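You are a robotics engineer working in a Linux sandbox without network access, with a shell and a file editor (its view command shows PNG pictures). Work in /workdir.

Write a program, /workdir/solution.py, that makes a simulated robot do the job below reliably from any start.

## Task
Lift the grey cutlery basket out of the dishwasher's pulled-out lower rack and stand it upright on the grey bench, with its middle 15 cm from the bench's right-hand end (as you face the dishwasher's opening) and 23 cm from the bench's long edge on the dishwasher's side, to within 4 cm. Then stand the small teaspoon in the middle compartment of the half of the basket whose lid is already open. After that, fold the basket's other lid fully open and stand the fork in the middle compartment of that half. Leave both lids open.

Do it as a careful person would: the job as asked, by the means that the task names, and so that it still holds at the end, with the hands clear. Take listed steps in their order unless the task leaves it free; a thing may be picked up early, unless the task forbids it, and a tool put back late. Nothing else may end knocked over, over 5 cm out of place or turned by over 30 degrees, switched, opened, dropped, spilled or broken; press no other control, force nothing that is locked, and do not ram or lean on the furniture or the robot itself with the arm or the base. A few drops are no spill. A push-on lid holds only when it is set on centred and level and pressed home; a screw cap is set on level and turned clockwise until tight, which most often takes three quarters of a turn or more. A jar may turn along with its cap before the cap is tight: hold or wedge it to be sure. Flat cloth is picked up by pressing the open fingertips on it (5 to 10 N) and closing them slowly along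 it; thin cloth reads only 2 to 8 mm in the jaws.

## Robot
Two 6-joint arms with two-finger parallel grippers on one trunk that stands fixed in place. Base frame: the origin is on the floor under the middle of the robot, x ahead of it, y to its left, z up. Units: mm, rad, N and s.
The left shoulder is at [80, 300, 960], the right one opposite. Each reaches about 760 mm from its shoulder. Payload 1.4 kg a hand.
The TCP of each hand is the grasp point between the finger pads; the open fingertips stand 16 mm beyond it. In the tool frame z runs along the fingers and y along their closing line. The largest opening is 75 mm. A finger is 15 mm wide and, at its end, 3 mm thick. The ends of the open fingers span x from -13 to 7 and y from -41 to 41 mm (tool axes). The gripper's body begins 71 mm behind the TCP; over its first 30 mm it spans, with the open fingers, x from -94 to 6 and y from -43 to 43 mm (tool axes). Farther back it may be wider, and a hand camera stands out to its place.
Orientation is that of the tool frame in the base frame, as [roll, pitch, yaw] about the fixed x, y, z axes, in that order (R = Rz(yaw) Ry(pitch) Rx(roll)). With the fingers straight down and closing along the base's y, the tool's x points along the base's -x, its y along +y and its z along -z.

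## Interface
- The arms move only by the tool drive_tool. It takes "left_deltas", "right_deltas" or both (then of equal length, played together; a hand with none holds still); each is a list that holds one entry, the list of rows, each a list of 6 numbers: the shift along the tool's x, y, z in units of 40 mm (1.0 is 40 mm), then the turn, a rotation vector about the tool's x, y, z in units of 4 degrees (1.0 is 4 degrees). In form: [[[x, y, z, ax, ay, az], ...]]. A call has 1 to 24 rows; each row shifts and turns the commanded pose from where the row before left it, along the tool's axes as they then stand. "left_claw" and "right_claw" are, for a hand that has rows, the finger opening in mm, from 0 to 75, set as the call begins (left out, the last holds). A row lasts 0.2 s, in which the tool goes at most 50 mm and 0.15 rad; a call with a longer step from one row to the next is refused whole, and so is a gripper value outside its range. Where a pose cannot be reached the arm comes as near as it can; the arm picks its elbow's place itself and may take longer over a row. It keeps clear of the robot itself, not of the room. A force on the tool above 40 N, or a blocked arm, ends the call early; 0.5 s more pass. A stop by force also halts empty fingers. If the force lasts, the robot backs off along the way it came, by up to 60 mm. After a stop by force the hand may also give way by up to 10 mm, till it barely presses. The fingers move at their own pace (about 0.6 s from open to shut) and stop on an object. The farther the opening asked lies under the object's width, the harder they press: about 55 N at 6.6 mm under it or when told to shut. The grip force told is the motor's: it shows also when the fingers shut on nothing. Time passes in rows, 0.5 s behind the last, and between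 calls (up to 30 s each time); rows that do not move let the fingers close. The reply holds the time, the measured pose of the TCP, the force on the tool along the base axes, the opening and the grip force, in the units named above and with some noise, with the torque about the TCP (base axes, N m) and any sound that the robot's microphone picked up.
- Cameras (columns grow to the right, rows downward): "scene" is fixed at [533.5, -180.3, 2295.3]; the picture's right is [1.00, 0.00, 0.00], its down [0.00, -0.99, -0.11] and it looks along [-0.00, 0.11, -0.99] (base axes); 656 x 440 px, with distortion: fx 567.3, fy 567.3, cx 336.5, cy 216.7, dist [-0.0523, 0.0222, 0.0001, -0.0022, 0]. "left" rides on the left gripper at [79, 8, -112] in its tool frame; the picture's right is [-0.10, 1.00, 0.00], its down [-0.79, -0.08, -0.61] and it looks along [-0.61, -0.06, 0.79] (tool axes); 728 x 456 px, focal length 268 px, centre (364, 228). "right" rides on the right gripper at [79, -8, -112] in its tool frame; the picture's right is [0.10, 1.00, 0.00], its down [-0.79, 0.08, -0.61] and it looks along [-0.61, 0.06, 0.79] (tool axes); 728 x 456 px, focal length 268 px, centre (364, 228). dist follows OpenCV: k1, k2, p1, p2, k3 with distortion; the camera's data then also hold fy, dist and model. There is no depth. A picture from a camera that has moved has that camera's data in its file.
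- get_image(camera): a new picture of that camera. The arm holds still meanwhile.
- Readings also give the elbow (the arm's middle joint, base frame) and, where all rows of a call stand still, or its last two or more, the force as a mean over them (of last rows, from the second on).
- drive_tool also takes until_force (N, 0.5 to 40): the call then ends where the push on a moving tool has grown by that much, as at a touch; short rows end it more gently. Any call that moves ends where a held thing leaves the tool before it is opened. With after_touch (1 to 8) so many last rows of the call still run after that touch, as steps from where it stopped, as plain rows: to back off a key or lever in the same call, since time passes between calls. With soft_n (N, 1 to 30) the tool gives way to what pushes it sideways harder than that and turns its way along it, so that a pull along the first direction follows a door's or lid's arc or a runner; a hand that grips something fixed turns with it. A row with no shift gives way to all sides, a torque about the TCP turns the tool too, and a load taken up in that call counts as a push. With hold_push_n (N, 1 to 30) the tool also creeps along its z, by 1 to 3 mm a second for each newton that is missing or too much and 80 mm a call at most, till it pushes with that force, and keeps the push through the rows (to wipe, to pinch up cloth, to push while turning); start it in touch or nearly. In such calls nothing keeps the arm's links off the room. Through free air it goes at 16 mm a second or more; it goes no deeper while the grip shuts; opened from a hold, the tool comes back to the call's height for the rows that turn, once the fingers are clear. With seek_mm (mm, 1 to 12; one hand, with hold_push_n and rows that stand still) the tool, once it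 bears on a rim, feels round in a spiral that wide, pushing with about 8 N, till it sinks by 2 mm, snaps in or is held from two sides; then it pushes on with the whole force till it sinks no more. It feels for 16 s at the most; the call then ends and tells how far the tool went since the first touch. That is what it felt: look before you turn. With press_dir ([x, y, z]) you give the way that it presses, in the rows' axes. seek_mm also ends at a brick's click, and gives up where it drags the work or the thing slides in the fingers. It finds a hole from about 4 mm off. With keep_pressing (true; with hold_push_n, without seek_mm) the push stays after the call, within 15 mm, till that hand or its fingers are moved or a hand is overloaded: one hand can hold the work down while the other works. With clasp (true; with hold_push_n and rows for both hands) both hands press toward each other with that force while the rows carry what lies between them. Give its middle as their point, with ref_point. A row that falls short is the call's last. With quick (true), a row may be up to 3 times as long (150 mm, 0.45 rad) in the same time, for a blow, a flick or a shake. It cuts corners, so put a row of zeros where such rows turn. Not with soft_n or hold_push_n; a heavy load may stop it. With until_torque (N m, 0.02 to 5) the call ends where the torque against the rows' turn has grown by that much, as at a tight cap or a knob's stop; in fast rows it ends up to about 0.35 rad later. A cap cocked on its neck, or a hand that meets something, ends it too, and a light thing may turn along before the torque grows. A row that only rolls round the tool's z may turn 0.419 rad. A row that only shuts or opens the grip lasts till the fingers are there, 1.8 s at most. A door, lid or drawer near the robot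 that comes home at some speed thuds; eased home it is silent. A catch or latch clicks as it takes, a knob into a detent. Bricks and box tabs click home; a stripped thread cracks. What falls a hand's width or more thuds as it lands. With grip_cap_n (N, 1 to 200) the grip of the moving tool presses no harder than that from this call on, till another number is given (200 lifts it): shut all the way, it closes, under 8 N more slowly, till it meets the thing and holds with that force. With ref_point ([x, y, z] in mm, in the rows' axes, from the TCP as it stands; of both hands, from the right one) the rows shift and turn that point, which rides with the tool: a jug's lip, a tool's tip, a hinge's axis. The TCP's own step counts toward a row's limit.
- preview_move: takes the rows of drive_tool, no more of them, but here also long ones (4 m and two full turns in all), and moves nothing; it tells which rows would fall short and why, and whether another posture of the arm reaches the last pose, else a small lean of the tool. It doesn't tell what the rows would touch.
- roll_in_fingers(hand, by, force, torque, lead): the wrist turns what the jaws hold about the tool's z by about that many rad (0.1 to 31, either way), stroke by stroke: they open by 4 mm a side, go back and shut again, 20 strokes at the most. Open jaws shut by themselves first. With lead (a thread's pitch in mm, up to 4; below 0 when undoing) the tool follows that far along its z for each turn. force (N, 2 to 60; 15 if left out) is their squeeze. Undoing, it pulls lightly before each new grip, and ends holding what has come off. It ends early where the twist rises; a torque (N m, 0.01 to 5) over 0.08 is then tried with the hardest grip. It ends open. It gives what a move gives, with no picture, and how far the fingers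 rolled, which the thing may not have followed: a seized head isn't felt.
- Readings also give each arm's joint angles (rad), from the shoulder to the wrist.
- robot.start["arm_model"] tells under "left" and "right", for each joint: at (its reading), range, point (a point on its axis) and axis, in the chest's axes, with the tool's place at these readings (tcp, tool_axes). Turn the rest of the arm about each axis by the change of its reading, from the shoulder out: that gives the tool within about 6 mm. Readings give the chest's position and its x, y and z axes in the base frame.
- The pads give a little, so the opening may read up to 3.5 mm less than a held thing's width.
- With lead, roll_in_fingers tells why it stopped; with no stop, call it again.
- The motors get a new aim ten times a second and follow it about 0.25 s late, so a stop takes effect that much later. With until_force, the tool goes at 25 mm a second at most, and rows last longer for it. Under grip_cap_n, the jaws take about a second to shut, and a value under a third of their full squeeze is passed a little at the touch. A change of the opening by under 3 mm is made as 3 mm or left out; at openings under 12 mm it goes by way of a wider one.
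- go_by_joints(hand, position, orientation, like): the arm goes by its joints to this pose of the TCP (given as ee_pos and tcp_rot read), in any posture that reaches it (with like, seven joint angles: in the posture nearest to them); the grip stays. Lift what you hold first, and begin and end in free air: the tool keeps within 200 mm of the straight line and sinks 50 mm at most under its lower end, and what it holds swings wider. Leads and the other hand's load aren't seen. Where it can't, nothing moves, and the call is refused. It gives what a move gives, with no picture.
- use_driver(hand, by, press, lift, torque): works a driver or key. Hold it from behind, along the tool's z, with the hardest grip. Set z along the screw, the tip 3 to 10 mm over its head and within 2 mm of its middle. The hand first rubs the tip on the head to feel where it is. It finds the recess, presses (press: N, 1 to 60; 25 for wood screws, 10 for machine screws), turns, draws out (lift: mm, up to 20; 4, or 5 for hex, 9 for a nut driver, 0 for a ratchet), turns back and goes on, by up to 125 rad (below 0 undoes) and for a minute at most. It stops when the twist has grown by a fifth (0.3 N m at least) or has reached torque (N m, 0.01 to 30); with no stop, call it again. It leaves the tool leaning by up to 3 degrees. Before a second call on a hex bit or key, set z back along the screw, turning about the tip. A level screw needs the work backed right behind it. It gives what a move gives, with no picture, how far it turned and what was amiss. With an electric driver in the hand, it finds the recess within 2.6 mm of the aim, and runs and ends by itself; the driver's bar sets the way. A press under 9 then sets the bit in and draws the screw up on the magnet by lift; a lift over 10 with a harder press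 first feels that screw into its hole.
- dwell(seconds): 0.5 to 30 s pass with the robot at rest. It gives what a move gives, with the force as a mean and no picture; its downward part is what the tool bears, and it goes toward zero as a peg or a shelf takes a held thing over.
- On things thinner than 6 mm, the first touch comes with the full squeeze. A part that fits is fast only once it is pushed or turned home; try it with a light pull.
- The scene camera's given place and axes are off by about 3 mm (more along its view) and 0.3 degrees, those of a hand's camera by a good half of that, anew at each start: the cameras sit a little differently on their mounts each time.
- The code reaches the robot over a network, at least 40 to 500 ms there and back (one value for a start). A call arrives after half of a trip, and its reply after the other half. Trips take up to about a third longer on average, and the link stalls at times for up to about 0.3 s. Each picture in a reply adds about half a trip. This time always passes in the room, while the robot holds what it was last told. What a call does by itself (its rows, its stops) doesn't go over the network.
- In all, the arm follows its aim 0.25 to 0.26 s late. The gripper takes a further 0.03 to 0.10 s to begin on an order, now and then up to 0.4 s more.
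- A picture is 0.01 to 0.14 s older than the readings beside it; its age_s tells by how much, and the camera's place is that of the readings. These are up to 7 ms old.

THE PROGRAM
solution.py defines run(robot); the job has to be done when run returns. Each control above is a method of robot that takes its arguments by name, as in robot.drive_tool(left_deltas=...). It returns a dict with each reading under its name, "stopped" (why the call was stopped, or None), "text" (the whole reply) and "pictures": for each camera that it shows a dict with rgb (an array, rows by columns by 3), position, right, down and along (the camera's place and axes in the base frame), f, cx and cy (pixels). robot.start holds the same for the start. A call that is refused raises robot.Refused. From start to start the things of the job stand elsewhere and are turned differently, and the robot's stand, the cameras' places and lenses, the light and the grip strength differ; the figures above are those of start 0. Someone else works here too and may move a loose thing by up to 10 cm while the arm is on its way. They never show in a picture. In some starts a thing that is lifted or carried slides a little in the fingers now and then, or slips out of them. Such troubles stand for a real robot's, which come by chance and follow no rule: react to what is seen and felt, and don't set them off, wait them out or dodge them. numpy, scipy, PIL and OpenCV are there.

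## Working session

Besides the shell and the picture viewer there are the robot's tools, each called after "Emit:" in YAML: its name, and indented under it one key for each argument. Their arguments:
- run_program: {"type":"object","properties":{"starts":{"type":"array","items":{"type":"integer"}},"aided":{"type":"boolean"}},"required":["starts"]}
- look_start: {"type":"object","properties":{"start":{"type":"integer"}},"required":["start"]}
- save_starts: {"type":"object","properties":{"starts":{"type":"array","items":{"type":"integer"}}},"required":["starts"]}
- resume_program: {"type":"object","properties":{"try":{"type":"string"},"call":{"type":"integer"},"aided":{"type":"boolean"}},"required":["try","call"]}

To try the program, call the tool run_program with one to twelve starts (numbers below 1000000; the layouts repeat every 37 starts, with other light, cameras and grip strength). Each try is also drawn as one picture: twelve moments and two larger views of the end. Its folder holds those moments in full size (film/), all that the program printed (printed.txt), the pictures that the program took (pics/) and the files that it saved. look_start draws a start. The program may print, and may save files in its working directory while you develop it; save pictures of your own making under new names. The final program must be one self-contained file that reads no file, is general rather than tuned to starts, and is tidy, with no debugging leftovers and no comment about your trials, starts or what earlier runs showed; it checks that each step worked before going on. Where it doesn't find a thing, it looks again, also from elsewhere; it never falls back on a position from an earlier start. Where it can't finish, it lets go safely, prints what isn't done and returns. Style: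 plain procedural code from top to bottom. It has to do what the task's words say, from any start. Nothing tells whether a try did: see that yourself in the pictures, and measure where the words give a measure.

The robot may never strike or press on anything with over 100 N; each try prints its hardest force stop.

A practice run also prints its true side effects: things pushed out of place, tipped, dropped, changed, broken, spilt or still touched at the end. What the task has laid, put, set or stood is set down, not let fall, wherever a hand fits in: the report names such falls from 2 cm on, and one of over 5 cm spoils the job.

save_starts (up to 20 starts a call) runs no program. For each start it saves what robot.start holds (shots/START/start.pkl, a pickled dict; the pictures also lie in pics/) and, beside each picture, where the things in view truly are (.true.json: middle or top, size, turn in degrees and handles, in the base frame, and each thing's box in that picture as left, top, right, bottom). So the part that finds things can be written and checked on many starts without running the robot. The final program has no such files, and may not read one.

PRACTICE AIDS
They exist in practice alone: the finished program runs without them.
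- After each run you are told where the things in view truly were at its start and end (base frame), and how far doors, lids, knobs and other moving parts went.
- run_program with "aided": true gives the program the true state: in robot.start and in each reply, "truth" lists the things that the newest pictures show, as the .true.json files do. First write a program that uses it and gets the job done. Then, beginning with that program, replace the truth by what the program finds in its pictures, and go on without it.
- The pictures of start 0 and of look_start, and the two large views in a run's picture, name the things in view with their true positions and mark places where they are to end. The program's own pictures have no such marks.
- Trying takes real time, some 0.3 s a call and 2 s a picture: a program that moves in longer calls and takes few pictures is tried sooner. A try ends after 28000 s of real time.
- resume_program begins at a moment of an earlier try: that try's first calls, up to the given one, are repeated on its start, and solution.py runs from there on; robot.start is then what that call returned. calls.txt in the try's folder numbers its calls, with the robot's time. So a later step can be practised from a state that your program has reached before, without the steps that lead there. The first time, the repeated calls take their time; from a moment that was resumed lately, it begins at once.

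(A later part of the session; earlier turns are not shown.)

```bash
cd /workdir; wc -l parts/*; cat dev/mk.sh; cat parts/00_head* parts/10_geometry*
```

```text
   53 parts/00_head.py
  124 parts/10_geometry.py
  248 parts/20_vision.py
   98 parts/25_cutlery.py
  182 parts/30_planning.py
  192 parts/40_motion.py
  166 parts/45_looking.py
  206 parts/50_basket.py
   45 parts/55_lids.py
  262 parts/60_cutlery.py
   62 parts/90_run.py
 1638 total
#!/bin/bash
# mk.sh [extra files]: development build
cd /workdir; python3 - "$@" <<'P'
import glob,sys
open('solution.py','w').write('\n\n\n'.join(open(f).read().strip('\n') for f in sorted(glob.glob('parts/[0-9]*.py'))+sys.argv[1:]+['dev/log_tail.py'])+'\n')
P
python3 -m py_compile solution.py
"""Moves the cutlery basket from the dishwasher to the bench and stands the teaspoon and the fork in it.

Lengths are in mm, angles in rad, and a pose is a 4 x 4 matrix in the robot's base frame.
"""
import cv2
import numpy as np
from numpy.linalg import inv, norm
from scipy.optimize import least_squares
from scipy.spatial.transform import Rotation

DEG = np.pi / 180

# The robot.
SIDE = {'left': -1, 'right': 1}
UPPER_ARM, FOREARM, WRIST_LINK, HAND_LINK = 264, np.array([245., 0, 60]), 74, np.array([44, 0, 166.3])
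JOINT_LOW = np.array([-2.583, -1.536, 0.035, -1.536, 0.035, -2.059])
JOINT_HIGH = np.array([3.019, 2.059, 3.054, 1.536, 3.107, 2.059])
FRICTION = np.array([0.12, 0.33, 0.3, 0.22, 0.24, 0.27]) * DEG
FINGERTIP = np.array([-3., 0, 16])
EMPTY, ON_EDGE = 0.35, 4  # openings read with nothing in the jaws, and with cutlery that has rolled onto its edge
OFFSET_SPREAD = np.array([0.6, 3, 4, 5, 2, 3]) * DEG
PARKED = np.array([0, -45, 112, 78, 90, 0]) * DEG
AT_WORK = np.array([0, 28, 103, 49, 90, 0]) * DEG

# The furniture.
BENCH_TOP, BENCH_WIDTH = 710, 730
RACK_FLOOR, RACK_GRIP_HEIGHT = 837, 1020

# The basket, in its own frame: origin under its middle, y along its handle, x toward the half that is shut at first.
BAR_MIDDLE, BAR_BOW, POST = 213.3, 13.5, 106.5
HINGE, LID_WIDTH, TAB_END, LID_OPEN = (12, 128), 70, 79, 86 * DEG
BOTH_OPEN = {1: LID_OPEN, -1: LID_OPEN}
LIFT, SAG, LEANS = 200, 30, np.array([0, 3, 6, 8]) * DEG

# The cutlery as it lies, from the handle's end to the head: place along it, half width, height of its edge.
CUTLERY = {
    'teaspoon': np.array([[-70, 2.5, 4], [-67, 4.5, 3.5], [-56, 5, 3], [-40, 4.8, 4], [-10, 3.2, 9], [12, 2.6, 13], [20, 2.8, 11.5],
                          [24, 4.8, 10.5], [30, 11, 9], [38, 14.2, 8.5], [46, 14.7, 8.5], [55, 13.2, 8.5], [63, 9.8, 9], [68, 5.5, 9],
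                          [70, 1, 8.5]]),
    'fork': np.array([[-97.5, 2.3, 5], [-94, 6, 4.5], [-80, 6.3, 3], [-50, 6.2, 5.5], [-20, 4.8, 9.5], [5, 3.2, 12], [15, 3.7, 13],
                      [25, 7, 12], [35, 11, 10], [45, 12.7, 6.5], [60, 13, 2.5], [80, 12.2, 10], [97.5, 10.7, 21]]),
}
END_GRIPS, RELAY_GRIPS = {'teaspoon': [-48], 'fork': [-72, -56]}, {'teaspoon': [-48, -25], 'fork': [-56, -25]}
HALF = {'teaspoon': -1, 'fork': 1}

NO_LOAD = np.zeros((0, 4))
NOW, ARM, WORLD = {}, {}, {}  # the newest readings, each arm's state, and what is known of the room


class Setback(Exception):
    """A step did not go as it should."""


# ---------------------------------------------------------------- geometry and kinematics

def turn(axis, angle):
    """Rotation matrices about the x, y or z axis (0, 1, 2), for one angle or many."""
    c, s = np.cos(angle), np.sin(angle)
    i, j = (axis + 1) % 3, (axis + 2) % 3
    rot = np.zeros(np.shape(angle) + (3, 3))
    rot[..., axis, axis] = 1
    rot[..., i, i], rot[..., i, j], rot[..., j, i], rot[..., j, j] = c, -s, s, c
    return rot


def spin(vector):
    return Rotation.from_rotvec(vector).as_matrix()


def spin_vector(rot):
    return Rotation.from_matrix(rot).as_rotvec()


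def unit(v):
    return v / norm(v, axis=-1, keepdims=True)


def heading(v):
    return np.arctan2(v[1], v[0])


def pose_of(position, rot=np.eye(3)):
    pose = np.zeros(np.broadcast_shapes(np.shape(position)[:-1], rot.shape[:-2]) + (4, 4))
    pose[..., :3, :3], pose[..., :3, 3], pose[..., 3, 3] = rot, position, 1
    return pose


def upright(position, yaw):
    return pose_of(position, turn(2, yaw))


def shifted(pose, shift):
    """The pose moved along the base axes."""
    return pose_of(pose[..., :3, 3] + shift, pose[..., :3, :3])


def backed(poses, distance):
    """Tool poses drawn back along the fingers."""
    return poses @ pose_of([0, 0, -distance])


def raised(poses, heights):
    """Ways straight up from each of the poses."""
    return np.stack([shifted(poses, [0, 0, height]) for height in heights], -3)


def combinations(*values):
    return [grid.ravel() for grid in np.meshgrid(*values, indexing='ij')]


def apply(pose, points):
    return np.asarray(points, float) @ pose[:3, :3].T + pose[:3, 3]


def apply_each(poses, points):
    return points @ poses[:, :3, :3].transpose(0, 2, 1) + poses[:, None, :3, 3]


def pointing(yaw, pitch, roll=0.0):
    """Tool axes with the fingers along yaw and pitched down; at no roll the camera is underneath."""
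    return turn(2, yaw) @ turn(1, pitch + np.pi / 2) @ turn(2, roll)


def between(start, end, step=25.0, turn_step=0.07):
    """Poses along the straight way from start to end, the end included."""
    twist = spin_vector(end[:3, :3] @ start[:3, :3].T)
    shift = end[:3, 3] - start[:3, 3]
    count = int(max(norm(shift) / step, norm(twist) / turn_step)) + 1
    part = np.arange(1, count + 1)[:, None] / count
    return pose_of(start[:3, 3] + part * shift, spin(part * twist) @ start[:3, :3])


def bows(start, end, count, spread):
    """Ways from start to end: the straight one, then ever more bowed ones; spread is for x, y, z and yaw."""
    straight = between(start, end, 20, 0.08)
    swell = np.sin(np.linspace(0, np.pi, len(straight) + 1)[1:])[:, None]
    bow = np.random.default_rng(0).normal(size=(count, 1, 4)) * spread * np.linspace(0, 1, count)[:, None, None] * swell
    return pose_of(straight[:, :3, 3] + bow[..., :3], turn(2, bow[..., 3]) @ straight[:, :3, :3])


def links(hand, q):
    """Tool pose, and the shoulder, elbow, wrist and hand joints, for joint angles of shape (..., 6)."""
    side = SIDE[hand]
    swing = turn(2, side * q[..., 0])
    shoulder = [60, -300 * side, 960] + swing @ [20, 0, 0]
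    elbow = shoulder + swing @ turn(1, q[..., 1]) @ [0, 0, UPPER_ARM]
    wrist = elbow + swing @ turn(1, q[..., 1] + q[..., 2] - np.pi / 2) @ FOREARM
    bend = swing @ turn(1, q[..., 1] + q[..., 2] + q[..., 3] - np.pi / 2)
    knuckle = wrist + bend @ [WRIST_LINK, 0, 0]
    rot = bend @ turn(2, side * (np.pi / 2 - q[..., 4])) @ turn(0, side * q[..., 5]) @ turn(1, np.pi / 2)
    return pose_of(knuckle + rot @ HAND_LINK, rot), shoulder, elbow, wrist, knuckle, bend[..., 2]


def tool_at(hand, q):
    return links(hand, q)[0]


def joints_for(hand, pose):
    """Joint angles for tool poses of shape (..., 4, 4); NaN where the arm is too short."""
    side = SIDE[hand]
    x, y, z = np.moveaxis(pose[..., :3, 3] - pose[..., :3, :3] @ HAND_LINK - [60, -300 * side, 960], -1, 0)
    swing = np.arctan2(y, x)
    rot = turn(2, -swing) @ pose[..., :3, :3] @ turn(1, -np.pi / 2)
    yaw = np.arcsin(np.clip(rot[..., 1, 0], -1, 1))
    pitch = np.arctan2(-rot[..., 2, 0], rot[..., 0, 0])
    rest = turn(2, -yaw) @ turn(1, -pitch) @ rot
    out, up = np.hypot(x, y) - 20 - WRIST_LINK * np.cos(pitch), z + WRIST_LINK * np.sin(pitch)
    lower = norm(FOREARM)
    cos = (out ** 2 + up ** 2 - UPPER_ARM ** 2 - lower ** 2) / (2 * UPPER_ARM * lower)
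    fold = np.arccos(np.where(np.abs(cos) <= 1, cos, np.nan))
    lift = np.arctan2(out, up) - np.arctan2(lower * np.sin(fold), UPPER_ARM + lower * np.cos(fold))
    elbow = fold + np.arctan2(FOREARM[2], FOREARM[0])
    wrist = (pitch - lift - elbow + 1.5 * np.pi) % (2 * np.pi) - np.pi
    roll = np.arctan2(rest[..., 2, 1], rest[..., 1, 1])
    return np.stack([side * swing, lift, elbow, wrist, np.pi / 2 - side * yaw, side * roll], -1)
```

```bash
cd /workdir; cat parts/20_vision*
```

```text
# ---------------------------------------------------------------- pictures

def camera_of(reply, name):
    """A picture with its lens and its pose, whose axes are the picture's right, down and along.

    Its light is the logarithm of its colours, with tint counting more than shade, and NaN where the hand hides the room.
    """
    picture = reply['pictures'][name]
    rgb, axes = np.asarray(picture['rgb'], np.float32), np.array([picture['right'], picture['down'], picture['along']]).T
    lens = np.array([[picture['f'], 0, picture['cx']], [0, picture.get('fy', picture['f']), picture['cy']], [0, 0, 1]])
    light = np.log(cv2.GaussianBlur(rgb, (0, 0), 0.6) + 8)
    return {'name': name, 'rgb': rgb, 'light': 5 * light - 4 * light.mean(2, keepdims=True), 'lens': lens,
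            'dist': np.array(picture.get('dist', np.zeros(5)), float), 'pose': pose_of(picture['position'], spin(spin_vector(axes)))}


def project(cam, points):
    local = apply(inv(cam['pose']), points)
    x, y = np.moveaxis(np.clip(local[..., :2] / np.maximum(local[..., 2:], 1e-3), -3, 3), -1, 0)
    k1, k2, p1, p2, k3 = cam['dist']
    r2 = x * x + y * y
    gain = 1 + r2 * (k1 + r2 * (k2 + r2 * k3))
    bent = [x * gain + 2 * p1 * x * y + p2 * (r2 + 2 * x * x), y * gain + 2 * p2 * x * y + p1 * (r2 + 2 * y * y)]
    return np.stack(bent, -1) * np.diag(cam['lens'])[:2] + cam['lens'][:2, 2]


def rays(cam, pixels):
    flat = cv2.undistortPoints(np.asarray(pixels, float).reshape(-1, 1, 2), cam['lens'], cam['dist'])[:, 0]
    return unit(np.c_[flat, np.ones(len(flat))]) @ cam['pose'][:3, :3].T


def on_level(cam, pixels, height):
    way, eye = rays(cam, pixels), cam['pose'][:3, 3]
    return eye + way * (height - eye[2]) / way[:, 2:]


def sample(image, pixels):
    """The image at a two-dimensional array of pixel places; NaN outside it."""
    return cv2.remap(image, pixels.astype(np.float32), None, cv2.INTER_LINEAR,
                     borderMode=cv2.BORDER_CONSTANT, borderValue=(np.nan,) * 4)


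def hide_hand(cam, tool, opening):
    """Marks the part of a hand camera's picture that shows the hand itself."""
    finger = np.array([[7, -2, 18], [7, 6, 18], [-10, -2, 18], [8, 26, -48], [8, 30, -72], [8, -2, -72], [-95, -2, -55]]) + [0, opening / 2, 0]
    body = [(x, y, z) for x in (-95, 10) for y in (-48, 48) for z in (-65, -150)]
    for part in (finger, finger * [1, -1, 1], body):
        cv2.fillConvexPoly(cam['light'], cv2.convexHull(np.int32(project(cam, apply(tool, part)))), (np.nan,) * 3)


def in_view(cam, pixels):
    return np.isfinite(sample(cam['light'], pixels[None])[0, :, 0])


def edge_misfit(cam):
    """A function that tells how far each straight edge in the picture is from running in given directions."""
    grey = np.uint8(255 * (cam['rgb'].mean(2) / 255) ** 0.7)
    ends = cv2.createLineSegmentDetector().detect(grey)[0][:, 0]
    length = norm(ends[:, :2] - ends[:, 2:], axis=1)
    useful = (length > 18) & in_view(cam, (ends[:, :2] + ends[:, 2:]) / 2)
    ends, length = ends[useful], length[useful]
    first, second = rays(cam, ends[:, :2]), rays(cam, ends[:, 2:])
    normal, middle = unit(np.cross(first, second)), unit(first + second)

    def misfit(directions):
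        error = directions @ normal.T / np.sqrt(np.maximum(1 - (directions @ middle.T) ** 2, 0.01))
        return np.take_along_axis(error, np.abs(error).argmin(-2)[..., None, :], -2)[..., 0, :]
    return misfit, length


def level_directions(cam):
    """Yaws in a quarter turn, and how much straight edge runs along or across each."""
    misfit, length = edge_misfit(cam)
    yaws = np.arange(0, 90, 0.1) * DEG
    return yaws, np.exp(-(misfit(turn(2, -yaws)[:, :2]) / 0.015) ** 2) @ length


def camera_twist(cam, yaws):
    """The small rotation that squares the picture with the room's edges, and its covariance."""
    misfit, length = edge_misfit(cam)
    room = np.vstack([turn(2, -yaw)[:2] for yaw in yaws] + [[0, 0, 1]])
    tries = np.mgrid[-9:10, -9:10, -9:10].reshape(3, -1).T * DEG
    support = np.concatenate([np.exp(-(misfit(room @ spin(part)) / 0.015) ** 2) @ length for part in np.array_split(tries, 20)])
    fit = least_squares(lambda twist: misfit(room @ spin(twist)) * np.sqrt(length) / 0.04, tries[support.argmax()], loss='cauchy')
    return fit.x, inv(fit.jac.T @ fit.jac + np.eye(3))


# ---------------------------------------------------------------- finding the basket and the furniture

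def teal_patches(cam):
    """The outlines of the teal things in the picture, as arrays of pixel places."""
    red, green, blue = cv2.split(np.log(cv2.GaussianBlur(cam['rgb'], (0, 0), 0.7) + 6))
    teal = np.minimum(green, blue + 0.4) - red
    teal = (teal - np.percentile(teal[teal < 0.16], 75)) * (blue < green + 0.34)
    level = np.maximum(0.12, 0.3 * cv2.dilate(teal, np.ones((5, 5))))
    fine = np.uint8(cv2.resize(teal - level, None, fx=2, fy=2) > 0)
    outlines = cv2.findContours(fine, cv2.RETR_EXTERNAL, cv2.CHAIN_APPROX_NONE)[0]
    return [outline[:, 0] / 2 - 0.25 for outline in outlines if cv2.contourArea(outline) > 60]


def handle_distance(points):
    """Signed distance from points in the basket's frame to its arched handle."""
    x, y, z = np.abs(points[..., 0]), np.abs(points[..., 1]), points[..., 2]
    arch = np.abs(np.maximum(z - BAR_MIDDLE + BAR_BOW * (y / POST) ** 2, y - POST))
    across, through = x - 6.8, np.maximum(arch - 2.3, 131 - z)
    return np.hypot(np.maximum(across, 0), np.maximum(through, 0)) + np.minimum(np.maximum(across, through), 0) - 3.4


def nearest_to_handle(basket, eyes, ways):
    """For each ray, the point where it comes closest to the handle, in the basket's frame."""
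    eyes, ways = apply(inv(basket), eyes)[:, None], (ways @ basket[:3, :3])[:, None]
    depth = np.sum(([0, 0, 180] - eyes) * ways, -1)
    for steps in (np.arange(-130, 131, 4), np.arange(-3, 3.1, 0.75)):
        points = eyes + (depth + steps)[..., None] * ways
        depth = depth + steps[handle_distance(points).argmin(1), None]
    return (eyes + depth[..., None] * ways)[:, 0], depth[:, 0]


def outline_rays(cam, basket, within):
    """For the teal outlines near the handle: eye, ray, outward direction and angle per pixel, one row a point."""
    rows = [np.zeros((0, 10))]
    for outline in teal_patches(cam):
        outward = unit(np.roll(outline, -4, 0) - np.roll(outline, 4, 0) + 1e-6)[:, ::-1] * [-1, 1]
        chosen = np.flatnonzero(in_view(cam, outline + 2 * outward))[::1 + len(outline) // 400]
        if len(chosen) > 20:
            way = rays(cam, outline[chosen])
            eye, beside = np.tile(cam['pose'][:3, 3], (len(way), 1)), rays(cam, (outline + outward)[chosen]) - way
            near = handle_distance(nearest_to_handle(basket, eye, way)[0]) < within
            rows.append(np.c_[eye, way, unit(beside), norm(beside, axis=1)][near & (near.mean() > 0.3)])
    return np.vstack(rows)


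def fit_basket(cam, basket, spread):
    """The basket's pose from the outline of its handle, or None.

    spread tells how far the guess may be off: along the basket's x, y and z, then about them.
    A seventh unknown is by how many pixels the light makes the handle look stouter.
    """
    rows = outline_rays(cam, basket, 2.5 * spread[0] + 10)
    if len(rows) < 60:
        return None
    bar, change, spread = pose_of([0, 0, BAR_MIDDLE]), np.zeros(7), np.r_[spread, 0.4]
    for loose in np.r_[np.geomspace(1.5 * spread[0], 0.3, 24), [0.3] * 6]:
        found = basket @ bar @ pose_of(change[:3], spin(change[3:6])) @ inv(bar)
        points, depth = nearest_to_handle(found, rows[:, :3], rows[:, 3:6])
        pixel = np.abs(depth) * rows[:, 9]
        error = handle_distance(points) - change[6] * pixel
        normal = handle_distance(points[:, None] + 0.3 * np.eye(3)) - handle_distance(points[:, None] - 0.3 * np.eye(3))
        way, outward = rows[:, 3:6] @ found[:3, :3], rows[:, 6:9] @ found[:3, :3]
        normal = unit(normal - way * np.sum(normal * way, 1, keepdims=True) + 1e-9)
        facing = np.sum(normal * outward, 1) > 0.6
        slope, scale = np.c_[normal, np.cross(points - bar[:3, 3], normal), pixel], np.hypot(loose, 0.7 * pixel)
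        weight = 0.2 * facing / (scale * (1 + (error / scale / 1.5) ** 2)) ** 2
        stiffness = slope.T @ (slope * weight[:, None]) + np.diag(1 / np.square(spread))
        change = change + np.linalg.solve(stiffness, slope.T @ (weight * error) - change / np.square(spread))
    close = facing & (np.abs(error) < 0.6 + pixel)
    fit_basket.info = close.mean(), change[6], np.ptp(points[close, 1]) if close.any() else 0  #D
    return found if close.mean() > 0.35 and np.ptp(points[close, 1]) > 70 else None


def hinge(basket, half, angle):
    """The frame of the lid of one half (+1 or -1): x runs from the hinge to the tab, z is the lid's upper face."""
    return basket @ upright([half * HINGE[0], 0, HINGE[1]], np.pi * (half < 0)) @ pose_of([0, 0, 0], turn(1, -angle))


def lid_angle(cam, basket, half):
    """The angle at which the grid of the lid fits the picture best, and how well it fits there."""
    ribs = [(x, y, 0, 0, 1) for x in (10, 24, 45, 58) for y in np.arange(-97.5, 98, 15)]
    bars = [(x, y, 0, 1, 0) for x in (35, LID_WIDTH - 1.5) for y in np.arange(-90, 91, 15)]
    grid = np.array(ribs + bars)
    across, along = 4.5 * grid[:, [3, 4, 2]], 4 * grid[:, [4, 3, 2]]
    shifts = np.mgrid[-3:3.1:1.5, -4:4.1:1.33, 0:1].reshape(3, -1).T[:, None]
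    light = cam['light'].mean(2)
    fits = []
    for angle in np.arange(-2, 92, 0.75) * DEG:
        lid = hinge(basket, half, angle)
        middle, *round_it = (sample(light, project(cam, apply(lid, grid[:, :3] + shifts + step)))
                             for step in (0, across, -across, along, -along))
        change = np.tanh(np.abs(np.array(round_it) - middle) / 0.3)
        fits.append((np.nan_to_num(change[:2].min(0) - change[2:].mean(0)).mean(1).max(), angle))
    return max(fits)[::-1]


def teal_bars(cam, height):
    """Middle, yaw and length of each slender teal thing, taken to lie at the given height."""
    bars = []
    for outline in teal_patches(cam):
        flat = np.float32(on_level(cam, outline, height)[:, :2])
        along = cv2.fitLine(flat, cv2.DIST_HUBER, 0, 0.01, 0.01)[:2, 0]
        lengthwise, crosswise = flat @ along, flat @ [-along[1], along[0]]
        if np.ptp(lengthwise) > 120:
            middle = turn(2, heading(along)) @ [(lengthwise.min() + lengthwise.max()) / 2, np.median(crosswise), height]
            bars.append((middle, heading(along), np.ptp(lengthwise)))
    return bars


def find_dishwasher(cam):
    """Poses of the rack's grip (y points the way the rack is pulled out) and of the basket behind it."""
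    yaws, support = level_directions(cam)
    for grip, grip_yaw, grip_length in teal_bars(cam, RACK_GRIP_HEIGHT):
        for bar, bar_yaw, bar_length in teal_bars(cam, RACK_FLOOR + BAR_MIDDLE):
            if abs(np.cos(bar_yaw - grip_yaw)) > 0.5 or norm(grip - bar) > 300 or bar_length < grip_length + 15:
                continue
            off = (yaws - grip_yaw + np.pi / 4) % (np.pi / 2) - np.pi / 4
            yaw = grip_yaw + off[np.argmax(support * (np.abs(off) < 5 * DEG))]
            yaw += np.pi * (turn(2, yaw)[:, 1] @ (grip - bar) < 0)
            across = bar_yaw + np.pi / 2
            across += np.pi * (turn(2, across)[:, 0] @ bar > 0)
            basket = fit_basket(cam, upright(bar - [0, 0, BAR_MIDDLE], across), [10, 10, 1, 0.01, 0.01, 0.1])
            if basket is not None:
                return upright(grip * [1, 1, 0], yaw), basket
    return None


def plan_view(cam, frame, xs, ys):
    """The picture laid flat on the frame's xy plane; rows run along ys and columns along xs."""
    x, y = np.meshgrid(xs, ys)
    return sample(cam['rgb'], project(cam, apply(frame, np.stack([x, y, 0 * x], -1))))


def find_bench(cam, washer):
    """Pose of the bench top's corner between its right-hand end and its edge on the dishwasher's side.

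    x runs along that edge and y across the bench.
    """
    yaws, support = level_directions(cam)
    off = (yaws - heading(washer[:, 0]) + np.pi / 4) % (np.pi / 2) - np.pi / 4
    best, corner = 0, None
    for _ in range(2):
        peak = off[support.argmax()]
        support = support * (np.abs(off - peak) > 4 * DEG)
        frame = upright(washer[:3, 3] + [0, 0, BENCH_TOP], heading(washer[:, 0]) + peak)
        xs, ys = np.arange(-1000, 600, 2.0), np.arange(-600, 900, 2.0)
        view = cv2.GaussianBlur(plan_view(cam, frame, xs, ys), (0, 0), 1)
        light = np.log(view.mean(2) + 4)
        tint = (view[..., 0] - view[..., 2]) / (view.sum(2) + 12)
        front = norm(np.stack(np.meshgrid(xs, ys - 350), -1), axis=2) < 110
        unlike = np.maximum(np.abs(tint - np.nanmedian(tint[front])) / 0.14, (np.nanmedian(light[front]) - light) / 1.8)
        grey = np.clip(1.5 - 2 * unlike, 0, 1)
        end = np.nansum(grey[:, 4:] - grey[:, :-4], 0)
        edge = np.nansum(grey[4:] - grey[:-4], 1)
        span = BENCH_WIDTH // 2
        edges = edge[:-span] - edge[span:]
        if min(end.max(), edges.max()) > max(best, 60):
            best = min(end.max(), edges.max())
            corner = frame @ pose_of([xs[end.argmax() + 2], ys[edges.argmax() + 2], 0])
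    return corner
```

```bash
cd /workdir; cat parts/25_cutlery* parts/30_planning*
```

```text
# ---------------------------------------------------------------- finding the cutlery

def outline_of(name):
    """Points all round a piece of cutlery, in its own frame, and their outward normals."""
    shape = CUTLERY[name]
    loop = np.vstack([shape, shape[::-1] * [1, -1, 1], shape[:1]])
    run = np.r_[0, np.cumsum(norm(np.diff(loop, axis=0), axis=1))]
    places = np.arange(0, run[-1], 2.5)
    points, ahead = (np.stack([np.interp(places + more, run, column) for column in loop.T], 1) for more in (0, 0.1))
    return points, unit((ahead - points)[:, [1, 0, 2]] * [-1, 1, 0])


def outline_strength(cam, points, normals, poses, width):
    """For each pose, how well the picture has an edge all along the outline and a calm surface beyond."""
    edge, beside = (project(cam, apply_each(poses, spots)) for spots in (points, points + width * normals))
    inside, outside, beyond = (sample(cam['light'], edge + out * (beside - edge)) for out in (-1, 1, 3))
    shading = outside - beyond
    signs = np.nan_to_num(np.tanh(norm(inside - outside - 0.8 * shading, axis=2)) - np.tanh(norm(shading, axis=2)))
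    headward = points[:, 0] > np.percentile(points[:, 0], 58)
    parts = np.array([np.average(signs, 1, 1e-6 + (1 + 3 * normals[:, 0] ** 2) * (side * points[:, 1] > 0) * end)
                      for side in (1, -1) for end in (headward, ~headward)])
    return parts.mean(0) - 0.7 * parts.std(0)


def fit_outline(cam, points, normals, pose, spread):
    """The pose near a guess at which the outline fits best, and its strength; spread is in the pose's axes."""
    pixel = norm(pose[:3, 3] - cam['pose'][:3, 3]) / cam['lens'][0, 0]
    random, middle, deviation = np.random.default_rng(0), np.zeros(6), np.diag(spread)
    for width in np.geomspace(max(2.6, pixel), np.clip(2 * pixel, 1, max(1.65, pixel)), 9):
        tries = middle + random.normal(size=(400, 6)) @ deviation
        strength = outline_strength(cam, points, normals, pose @ pose_of(tries[:, :3], spin(tries[:, 3:])), width)
        best = tries[np.argsort(0.002 * np.square(tries / spread).sum(1) - strength)[:30]]
        middle, deviation = best.mean(0), np.linalg.cholesky(np.cov(best.T) + np.diag(np.square(spread)) * 1e-4).T
    pose = pose @ pose_of(middle[:3], spin(middle[3:]))
    return pose, outline_strength(cam, points, normals, pose[None], width)[0]


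def track_piece(cam, name, pose, pivot, spread):
    """Like fit_outline, for as much of a piece as is in view; spread is about a pivot in the piece's frame."""
    points, normals = outline_of(name)
    seen = in_view(cam, project(cam, apply(pose, points + 5 * normals))) & in_view(cam, project(cam, apply(pose, points + [6, 0, 0])))
    if seen.sum() < 30:
        return pose, 0
    found, strength = fit_outline(cam, points[seen] - pivot, normals[seen], pose @ pose_of(pivot), spread)
    return found @ pose_of(-pivot), strength


def within_bench(places):
    """How far each place is inside the bench's edges."""
    along, across = np.moveaxis(apply(inv(WORLD['bench']), places)[..., :2], -1, 0)
    return np.min([along, across, BENCH_WIDTH - across], 0)


def bare_bench(cam, places):
    """Whether each place is on the bench top and not hidden from the camera by the robot, the dishwasher or the basket."""
    eye, bare = cam['pose'][:3, 3], within_bench(places) > 2
    inverses, sizes = around_basket(cam['name'], 'bench', *CUTLERY)
    body, size = box(WORLD['basket'], (-90, 90), (-120, 120), (0, 135))
    for inverse, size in zip([*inverses, inv(body)], [*sizes, size]):
        size, start, way = size + 8, apply(inverse, eye), (places[::3, ::3] - eye) @ inverse[:3, :3].T + 1e-6
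        enter, leave = np.sort([(-size - start) / way, (size - start) / way], 0)
        passes = np.maximum(enter.max(-1), 0) > np.minimum(leave.min(-1), 1)
        bare &= np.kron(passes, np.ones((3, 3), bool))[:len(places), :len(places)]
    return bare


def find_cutlery(cam, centre, reach, height_doubt):
    """(merit, name, pose) of what looks like a fork or a teaspoon within reach of a place, the likeliest first."""
    step = 2.0
    span = np.arange(-reach - 120, reach + 120, step)
    places = np.stack([*np.meshgrid(span + centre[0], span + centre[1]), np.full((len(span), len(span)), BENCH_TOP)], -1)
    view = sample(cam['light'], project(cam, places + [0, 0, 7]))
    known = np.isfinite(view).all(2) & bare_bench(cam, places)
    if not known.any():
        return []
    view[~known] = np.median(view[known], 0)
    ground = cv2.medianBlur(np.uint8(np.clip(view * 36, 0, 255)), 25) / 36
    odd = np.float32(np.tanh(norm(view - ground, axis=2) / 0.8) * known)
    allowed = known & (norm(places[..., :2] - centre[:2], axis=2) < reach) & (within_bench(places) > 20)
    finds = []
    for name in CUTLERY:
        matches, tried = [], []
        for yaw in np.arange(0, 360, 4) * DEG:
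            body = np.zeros((115, 115), np.uint8)
            cv2.fillPoly(body, [np.int32(((outline_of(name)[0] @ turn(2, yaw).T)[:, :2] / step + 57) * 16)], 1, shift=4)
            ring = cv2.dilate(body, np.ones((11, 11))) - cv2.dilate(body, np.ones((3, 3)))
            score = cv2.filter2D(odd, -1, np.float32(body / body.sum() - 1.5 * ring / ring.sum())) * allowed
            matches.append((score.max(), places.reshape(-1, 3)[score.argmax()], yaw))
        for score, place, yaw in sorted(matches, key=lambda match: -match[0]):
            if len(tried) < 4 and score > 0.1 and all(norm(place - p) > 40 or np.cos(yaw - y) < 0.9 for p, y in tried):
                tried.append((place, yaw))
                pose, strength = fit_outline(cam, *outline_of(name), upright(place, yaw), [7, 3, height_doubt, 1e-3, 1e-3, 0.05])
                finds.append((strength * (1.15 if name == 'fork' else 1), name, pose))
    distinct = []
    for find in sorted(finds, key=lambda find: -find[0]):
        if all((np.abs(apply(inv(pose), find[2][:3, 3])[:2]) > [90, 20]).any() for _, _, pose in distinct):
            distinct.append(find)
    return distinct
# ---------------------------------------------------------------- keeping clear of things

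def box(pose, xs, ys, zs):
    spans = np.array([xs, ys, zs], float)
    return pose @ pose_of(spans.mean(1)), np.ptp(spans, axis=1) / 2


def supposing(changes, function, *args):
    """What the function would give if the room were so changed."""
    real = dict(WORLD)
    WORLD.update(changes)
    try:
        return function(*args)
    finally:
        WORLD.update(real)


def obstacles(hand, skip=()):
    """Boxes round all that this hand's arm must not meet, but for the named things."""
    base = np.eye(4)
    things = {'robot': [box(base, (-80, 162), (-432, 432), (793, 856)), box(base, (-40, 40), (-40, 40), (856, 2000))]
              + [box(base, (12, 108), (y - 48, y + 48), (856, 925)) for y in (-300, 300)]}
    for beside in set(SIDE) - {hand}:
        tool, shoulder, elbow, wrist = links(beside, read_joints(beside) + ARM[beside]['offset'])[:4]
        things['arm', beside] = [box(tool, (-100, 100), (-62, 62), (-240, 16))]
        for a, b in ((shoulder, elbow), (elbow, wrist)):
            along = turn(2, heading(b - a)) @ turn(1, np.arccos(unit(b - a)[2]))
            things['arm', beside].append(box(pose_of(a, along), (-60, 60), (-45, 45), (-45, norm(b - a) + 45)))
    if 'bench' in WORLD:
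        washer = WORLD['washer']
        things['bench'] = [box(WORLD['bench'], (0, 1700), (0, BENCH_WIDTH), (-100, 0))]
        things['washer'] = [box(washer, (-300, 300), (-500, 138), (BENCH_TOP, 790)), box(washer, (-275, 275), (-500, 110), (790, 835)),
                            box(washer, (-305, 305), (-1100, -478), (0, 1650)), box(washer, (-95, 95), (-15, 12), (950, 1032))]
        things['rack'] = [box(washer, (-260, 260), (-500, 8), (835, 980))]
    if 'basket' in WORLD:
        basket = WORLD['basket']
        things['basket'] = [box(basket, (-3, 3), (-113, 113), (0, 120)), box(basket, (-13, 13), (-113, 113), (120, 131))]
        things['bar'] = [box(basket, (-10, 10), (-45, 45), (205, 219))]
        for half in (1, -1):
            things['basket'] += [box(basket, (half * 76, half * 81), (-113, 113), (0, 128)),
                                 box(basket, (-81, 81), (half * 28, half * 113), (0, 90)),
                                 box(basket, (-81, 81), (half * 108, half * 113), (90, 128)),
                                 box(basket, (-10, 10), (half * 100, half * 113), (128, 207))]
            things['bar'].append(box(basket, (-10, 10), (half * 45, half * 100), (196, 216)))
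            lid = hinge(basket, half, WORLD['lids'][half])
            things['basket'] += [box(lid, (0, LID_WIDTH), (-99, 99), (-3, 3)), box(lid, (LID_WIDTH, TAB_END), (-20, 20), (-3, 3))]
    for name, pose in WORLD['lying'].items():
        things[name] = [box(pose, CUTLERY[name][[0, -1], 0], (-14, 14), (0, CUTLERY[name][:, 2].max()))]
    for name, half in WORLD['standing'].items():
        things[name] = [box(WORLD['basket'], (half * 10, half * 110), (-60, 60), (90, np.ptp(CUTLERY[name][:, 0])))]
    boxes = [one for name, group in things.items() if name not in skip for one in group]
    return inv(np.array([pose for pose, _ in boxes])), np.array([size for _, size in boxes])


def around_basket(hand, *more):
    return obstacles(hand, skip=('basket', 'bar', *WORLD['standing'], *more))


def hand_balls(claw):
    """Balls (x, y, z, radius) in the tool frame that stand for the hand; those of the fingertips come first."""
    fin = [(5, 14), (-8, 14), (5, 5), (-15, 5), (5, -5), (-25, -5), (5, -15), (-35, -15), (5, -25), (-20, -25), (-46, -25),
           (5, -35), (-57, -35), (5, -45), (-30, -45), (-72, -45), (4, -55), (-20, -55), (-45, -55), (-70, -55), (-91, -55)]
    balls = [(x, side * (claw / 2 + 2 + face * 0.3 * (14 - z)), z, 2) for x, z in fin for side in (1, -1) for face in (0, 1)]
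    balls += [(x, y, -73, 12) for x in (-6, -32, -58, -84) for y in (-34, -11, 11, 34)]
    balls += [(-44, 0, z, 31) for z in (-105, -135, -165)]
    return np.array(balls + [(x, 0, -112, 12) for x in (0, 20, 40, 60)] + [(87, 0, -114, 22)], float)


def balls_of(name):
    """Balls round the basket's foot and rim or along a piece's edge, in its own frame."""
    if name in CUTLERY:
        return np.array([(*point, 1.5) for point in outline_of(name)[0][::3]])
    ring = [(x, y) for x in (-76, 76) for y in (-108, -54, 0, 54, 108)] + [(x, y) for x in (-25, 25) for y in (-108, 108)]
    return np.array([(x, y, z, 5) for x, y in ring for z in (5, 70, 123)], float)


def carried(name, grip):
    """A thing's balls as seen from the tool that grips it so."""
    balls = balls_of(name)
    return np.c_[apply(inv(grip), balls[:, :3]), balls[:, 3]]


def arm_balls(hand, q, claw, load):
    """Centres and radii of balls round the hand, its load and the arm, for joint angles of shape (n, 6)."""
    tool, shoulder, elbow, wrist, knuckle, motor = links(hand, q)
    local = np.vstack([hand_balls(claw), load])
    centres = apply_each(tool, local[:, :3])
    limbs = [(knuckle + 70 * motor, 38), (wrist + 50 * motor, 35), (wrist, 42), (elbow, 55), ((shoulder + elbow) / 2, 40)]
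    limbs += [(elbow + part * (wrist - elbow), 38) for part in (0.2, 0.4, 0.6, 0.8)]
    return np.concatenate([centres, np.stack([c for c, _ in limbs], 1)], 1), np.r_[local[:, 3], [r for _, r in limbs]]


def box_distance(boxes, points):
    """Signed distance from each point to the nearest box."""
    flat, nearest = points.reshape(-1, 3).T.astype(np.float32), np.inf
    for inverse, size in zip(*map(np.float32, boxes)):
        over = np.abs(inverse[:3, :3] @ flat + inverse[:3, 3:]) - size[:, None]
        nearest = np.minimum(nearest, np.sqrt(np.square(np.maximum(over, 0)).sum(0)) + np.minimum(over.max(0), 0))
    return nearest.reshape(points.shape[:-1])


def room_to_stand(name, poses):
    """The room round a thing in each of these poses on the bench, toward other things and toward the bench's edges."""
    balls = balls_of(name)
    points = apply_each(poses, balls[:, :3])
    boxes = around_basket(None, 'bench') if name == 'basket' else obstacles(None, skip=('bench', name))
    return np.minimum(box_distance(boxes, points) - balls[:, 3], within_bench(points)).min(1)


def clearance(hand, q, boxes, claw, load=NO_LOAD, tips=True):
    """The room that the arm has at each set of joint angles, toward the boxes and toward its own links."""
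    centres, radii = arm_balls(hand, q + ARM[hand]['offset'], claw, load)
    gaps = (box_distance(boxes, centres) - radii)[:, 0 if tips else 16:].min(1)
    shoulder, elbow, wrist = links(hand, q + ARM[hand]['offset'])[1:4]
    outlying = np.r_[0, len(hand_balls(claw)) - 1 + np.arange(len(load) + 1)]
    for a, b in ((shoulder - [0, 0, 60], elbow), (elbow, wrist)):
        offset, limb = centres[:, outlying] - a[:, None], (b - a)[:, None]
        part = np.clip((offset * limb).sum(2) / np.square(limb).sum(2), 0, 1)[..., None]
        gaps = np.minimum(gaps, (norm(offset - part * limb, axis=2) - radii[outlying] - 35).min(1))
    outward = np.sum((links(hand, q)[4] - shoulder) * turn(2, SIDE[hand] * q[:, 0])[:, :, 0], 1)
    return np.minimum(gaps, outward - 10)


def joint_room(q):
    """How far the nearest joint is from its limit, or the elbow from being straight."""
    return np.nan_to_num(np.minimum(np.minimum(q - JOINT_LOW, JOINT_HIGH - q).min(-1), q[..., 2] - 0.42), nan=-1)


def ease(hand, poses, boxes, claw, load=NO_LOAD, tips=True):
    """A mark in mm for each of n ways through k tool poses, shape (n, k, 4, 4); above zero it can be done."""
    q = joints_to_reach(hand, poses)
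    marks = 200 * (joint_room(q).min(1) - 1.5 * DEG)
    able = marks > 0
    if able.any():
        gaps = clearance(hand, q[able].reshape(-1, 6), boxes, claw, load, tips)
        marks[able] = np.minimum(marks[able], gaps.reshape(able.sum(), -1).min(1))
    return marks


def whim(count):
    """Random additions to marks, which grow with each setback so that a choice that failed is not made for ever."""
    return np.random.default_rng(WORLD['setbacks']).normal(size=count) * min(2 * WORLD['setbacks'], 6)


def joint_way(start, end, step):
    """Joint angles from start to end, the end included, so close that the tool moves by about step between them."""
    count = int(np.abs(end - start) @ [400, 350, 300, 200, 150, 60] / step) + 1
    return np.linspace(start, end, count + 1)[1:]


def route(hand, start, goal):
    """Sets of joint angles that lead to the goal through free air, or None."""
    boxes, claw, load = obstacles(hand), ARM[hand]['claw'], ARM[hand]['load']
    ends = np.array([start, goal])
    end_gaps = clearance(hand, ends, boxes, claw, load)

    def free(a, b):
        q = joint_way(a, b, 25)
        needed = np.minimum(30, (end_gaps - 3 + 50 * norm(q[:, None] - ends, axis=2)).min(1))
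        return all((clearance(hand, q[k::4], boxes, claw, load) > needed[k::4]).all() for k in range(min(4, len(q))))

    def straightened(way):
        if len(way) < 3:
            return way[1:]
        skip = next(k for k in range(len(way) - 1, 0, -1) if k == 1 or free(way[0], way[k]))
        return [way[skip]] + straightened(way[skip:])

    if free(start, goal):
        return [goal]
    random, trees = np.random.default_rng(len(ARM[hand]['trail'])), ([[start]], [[goal]])
    for k in range(800):
        own, opposite = trees[k % 2], trees[1 - k % 2]
        way = own[-1 if random.random() < 0.5 else random.integers(len(own))]
        vias = np.clip(way[-1] + random.normal(size=(16, 6)) * random.uniform(0.05, 0.35), JOINT_LOW + 3 * DEG, JOINT_HIGH - 3 * DEG)
        worth = np.minimum(clearance(hand, vias, boxes, claw, load), 70) - 30 * norm(vias - opposite[0][0], axis=1)
        via = vias[np.argmax(worth - 1000 * (joint_room(vias) < 0))]
        if free(way[-1], via):
            own.append(way + [via])
            for onward in (opposite[0], min(opposite, key=lambda other_way: norm(other_way[-1] - via))):
                if free(via, onward[-1]):
                    return straightened((own[-1] + onward[::-1])[::1 - 2 * (k % 2)])
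    return None
```

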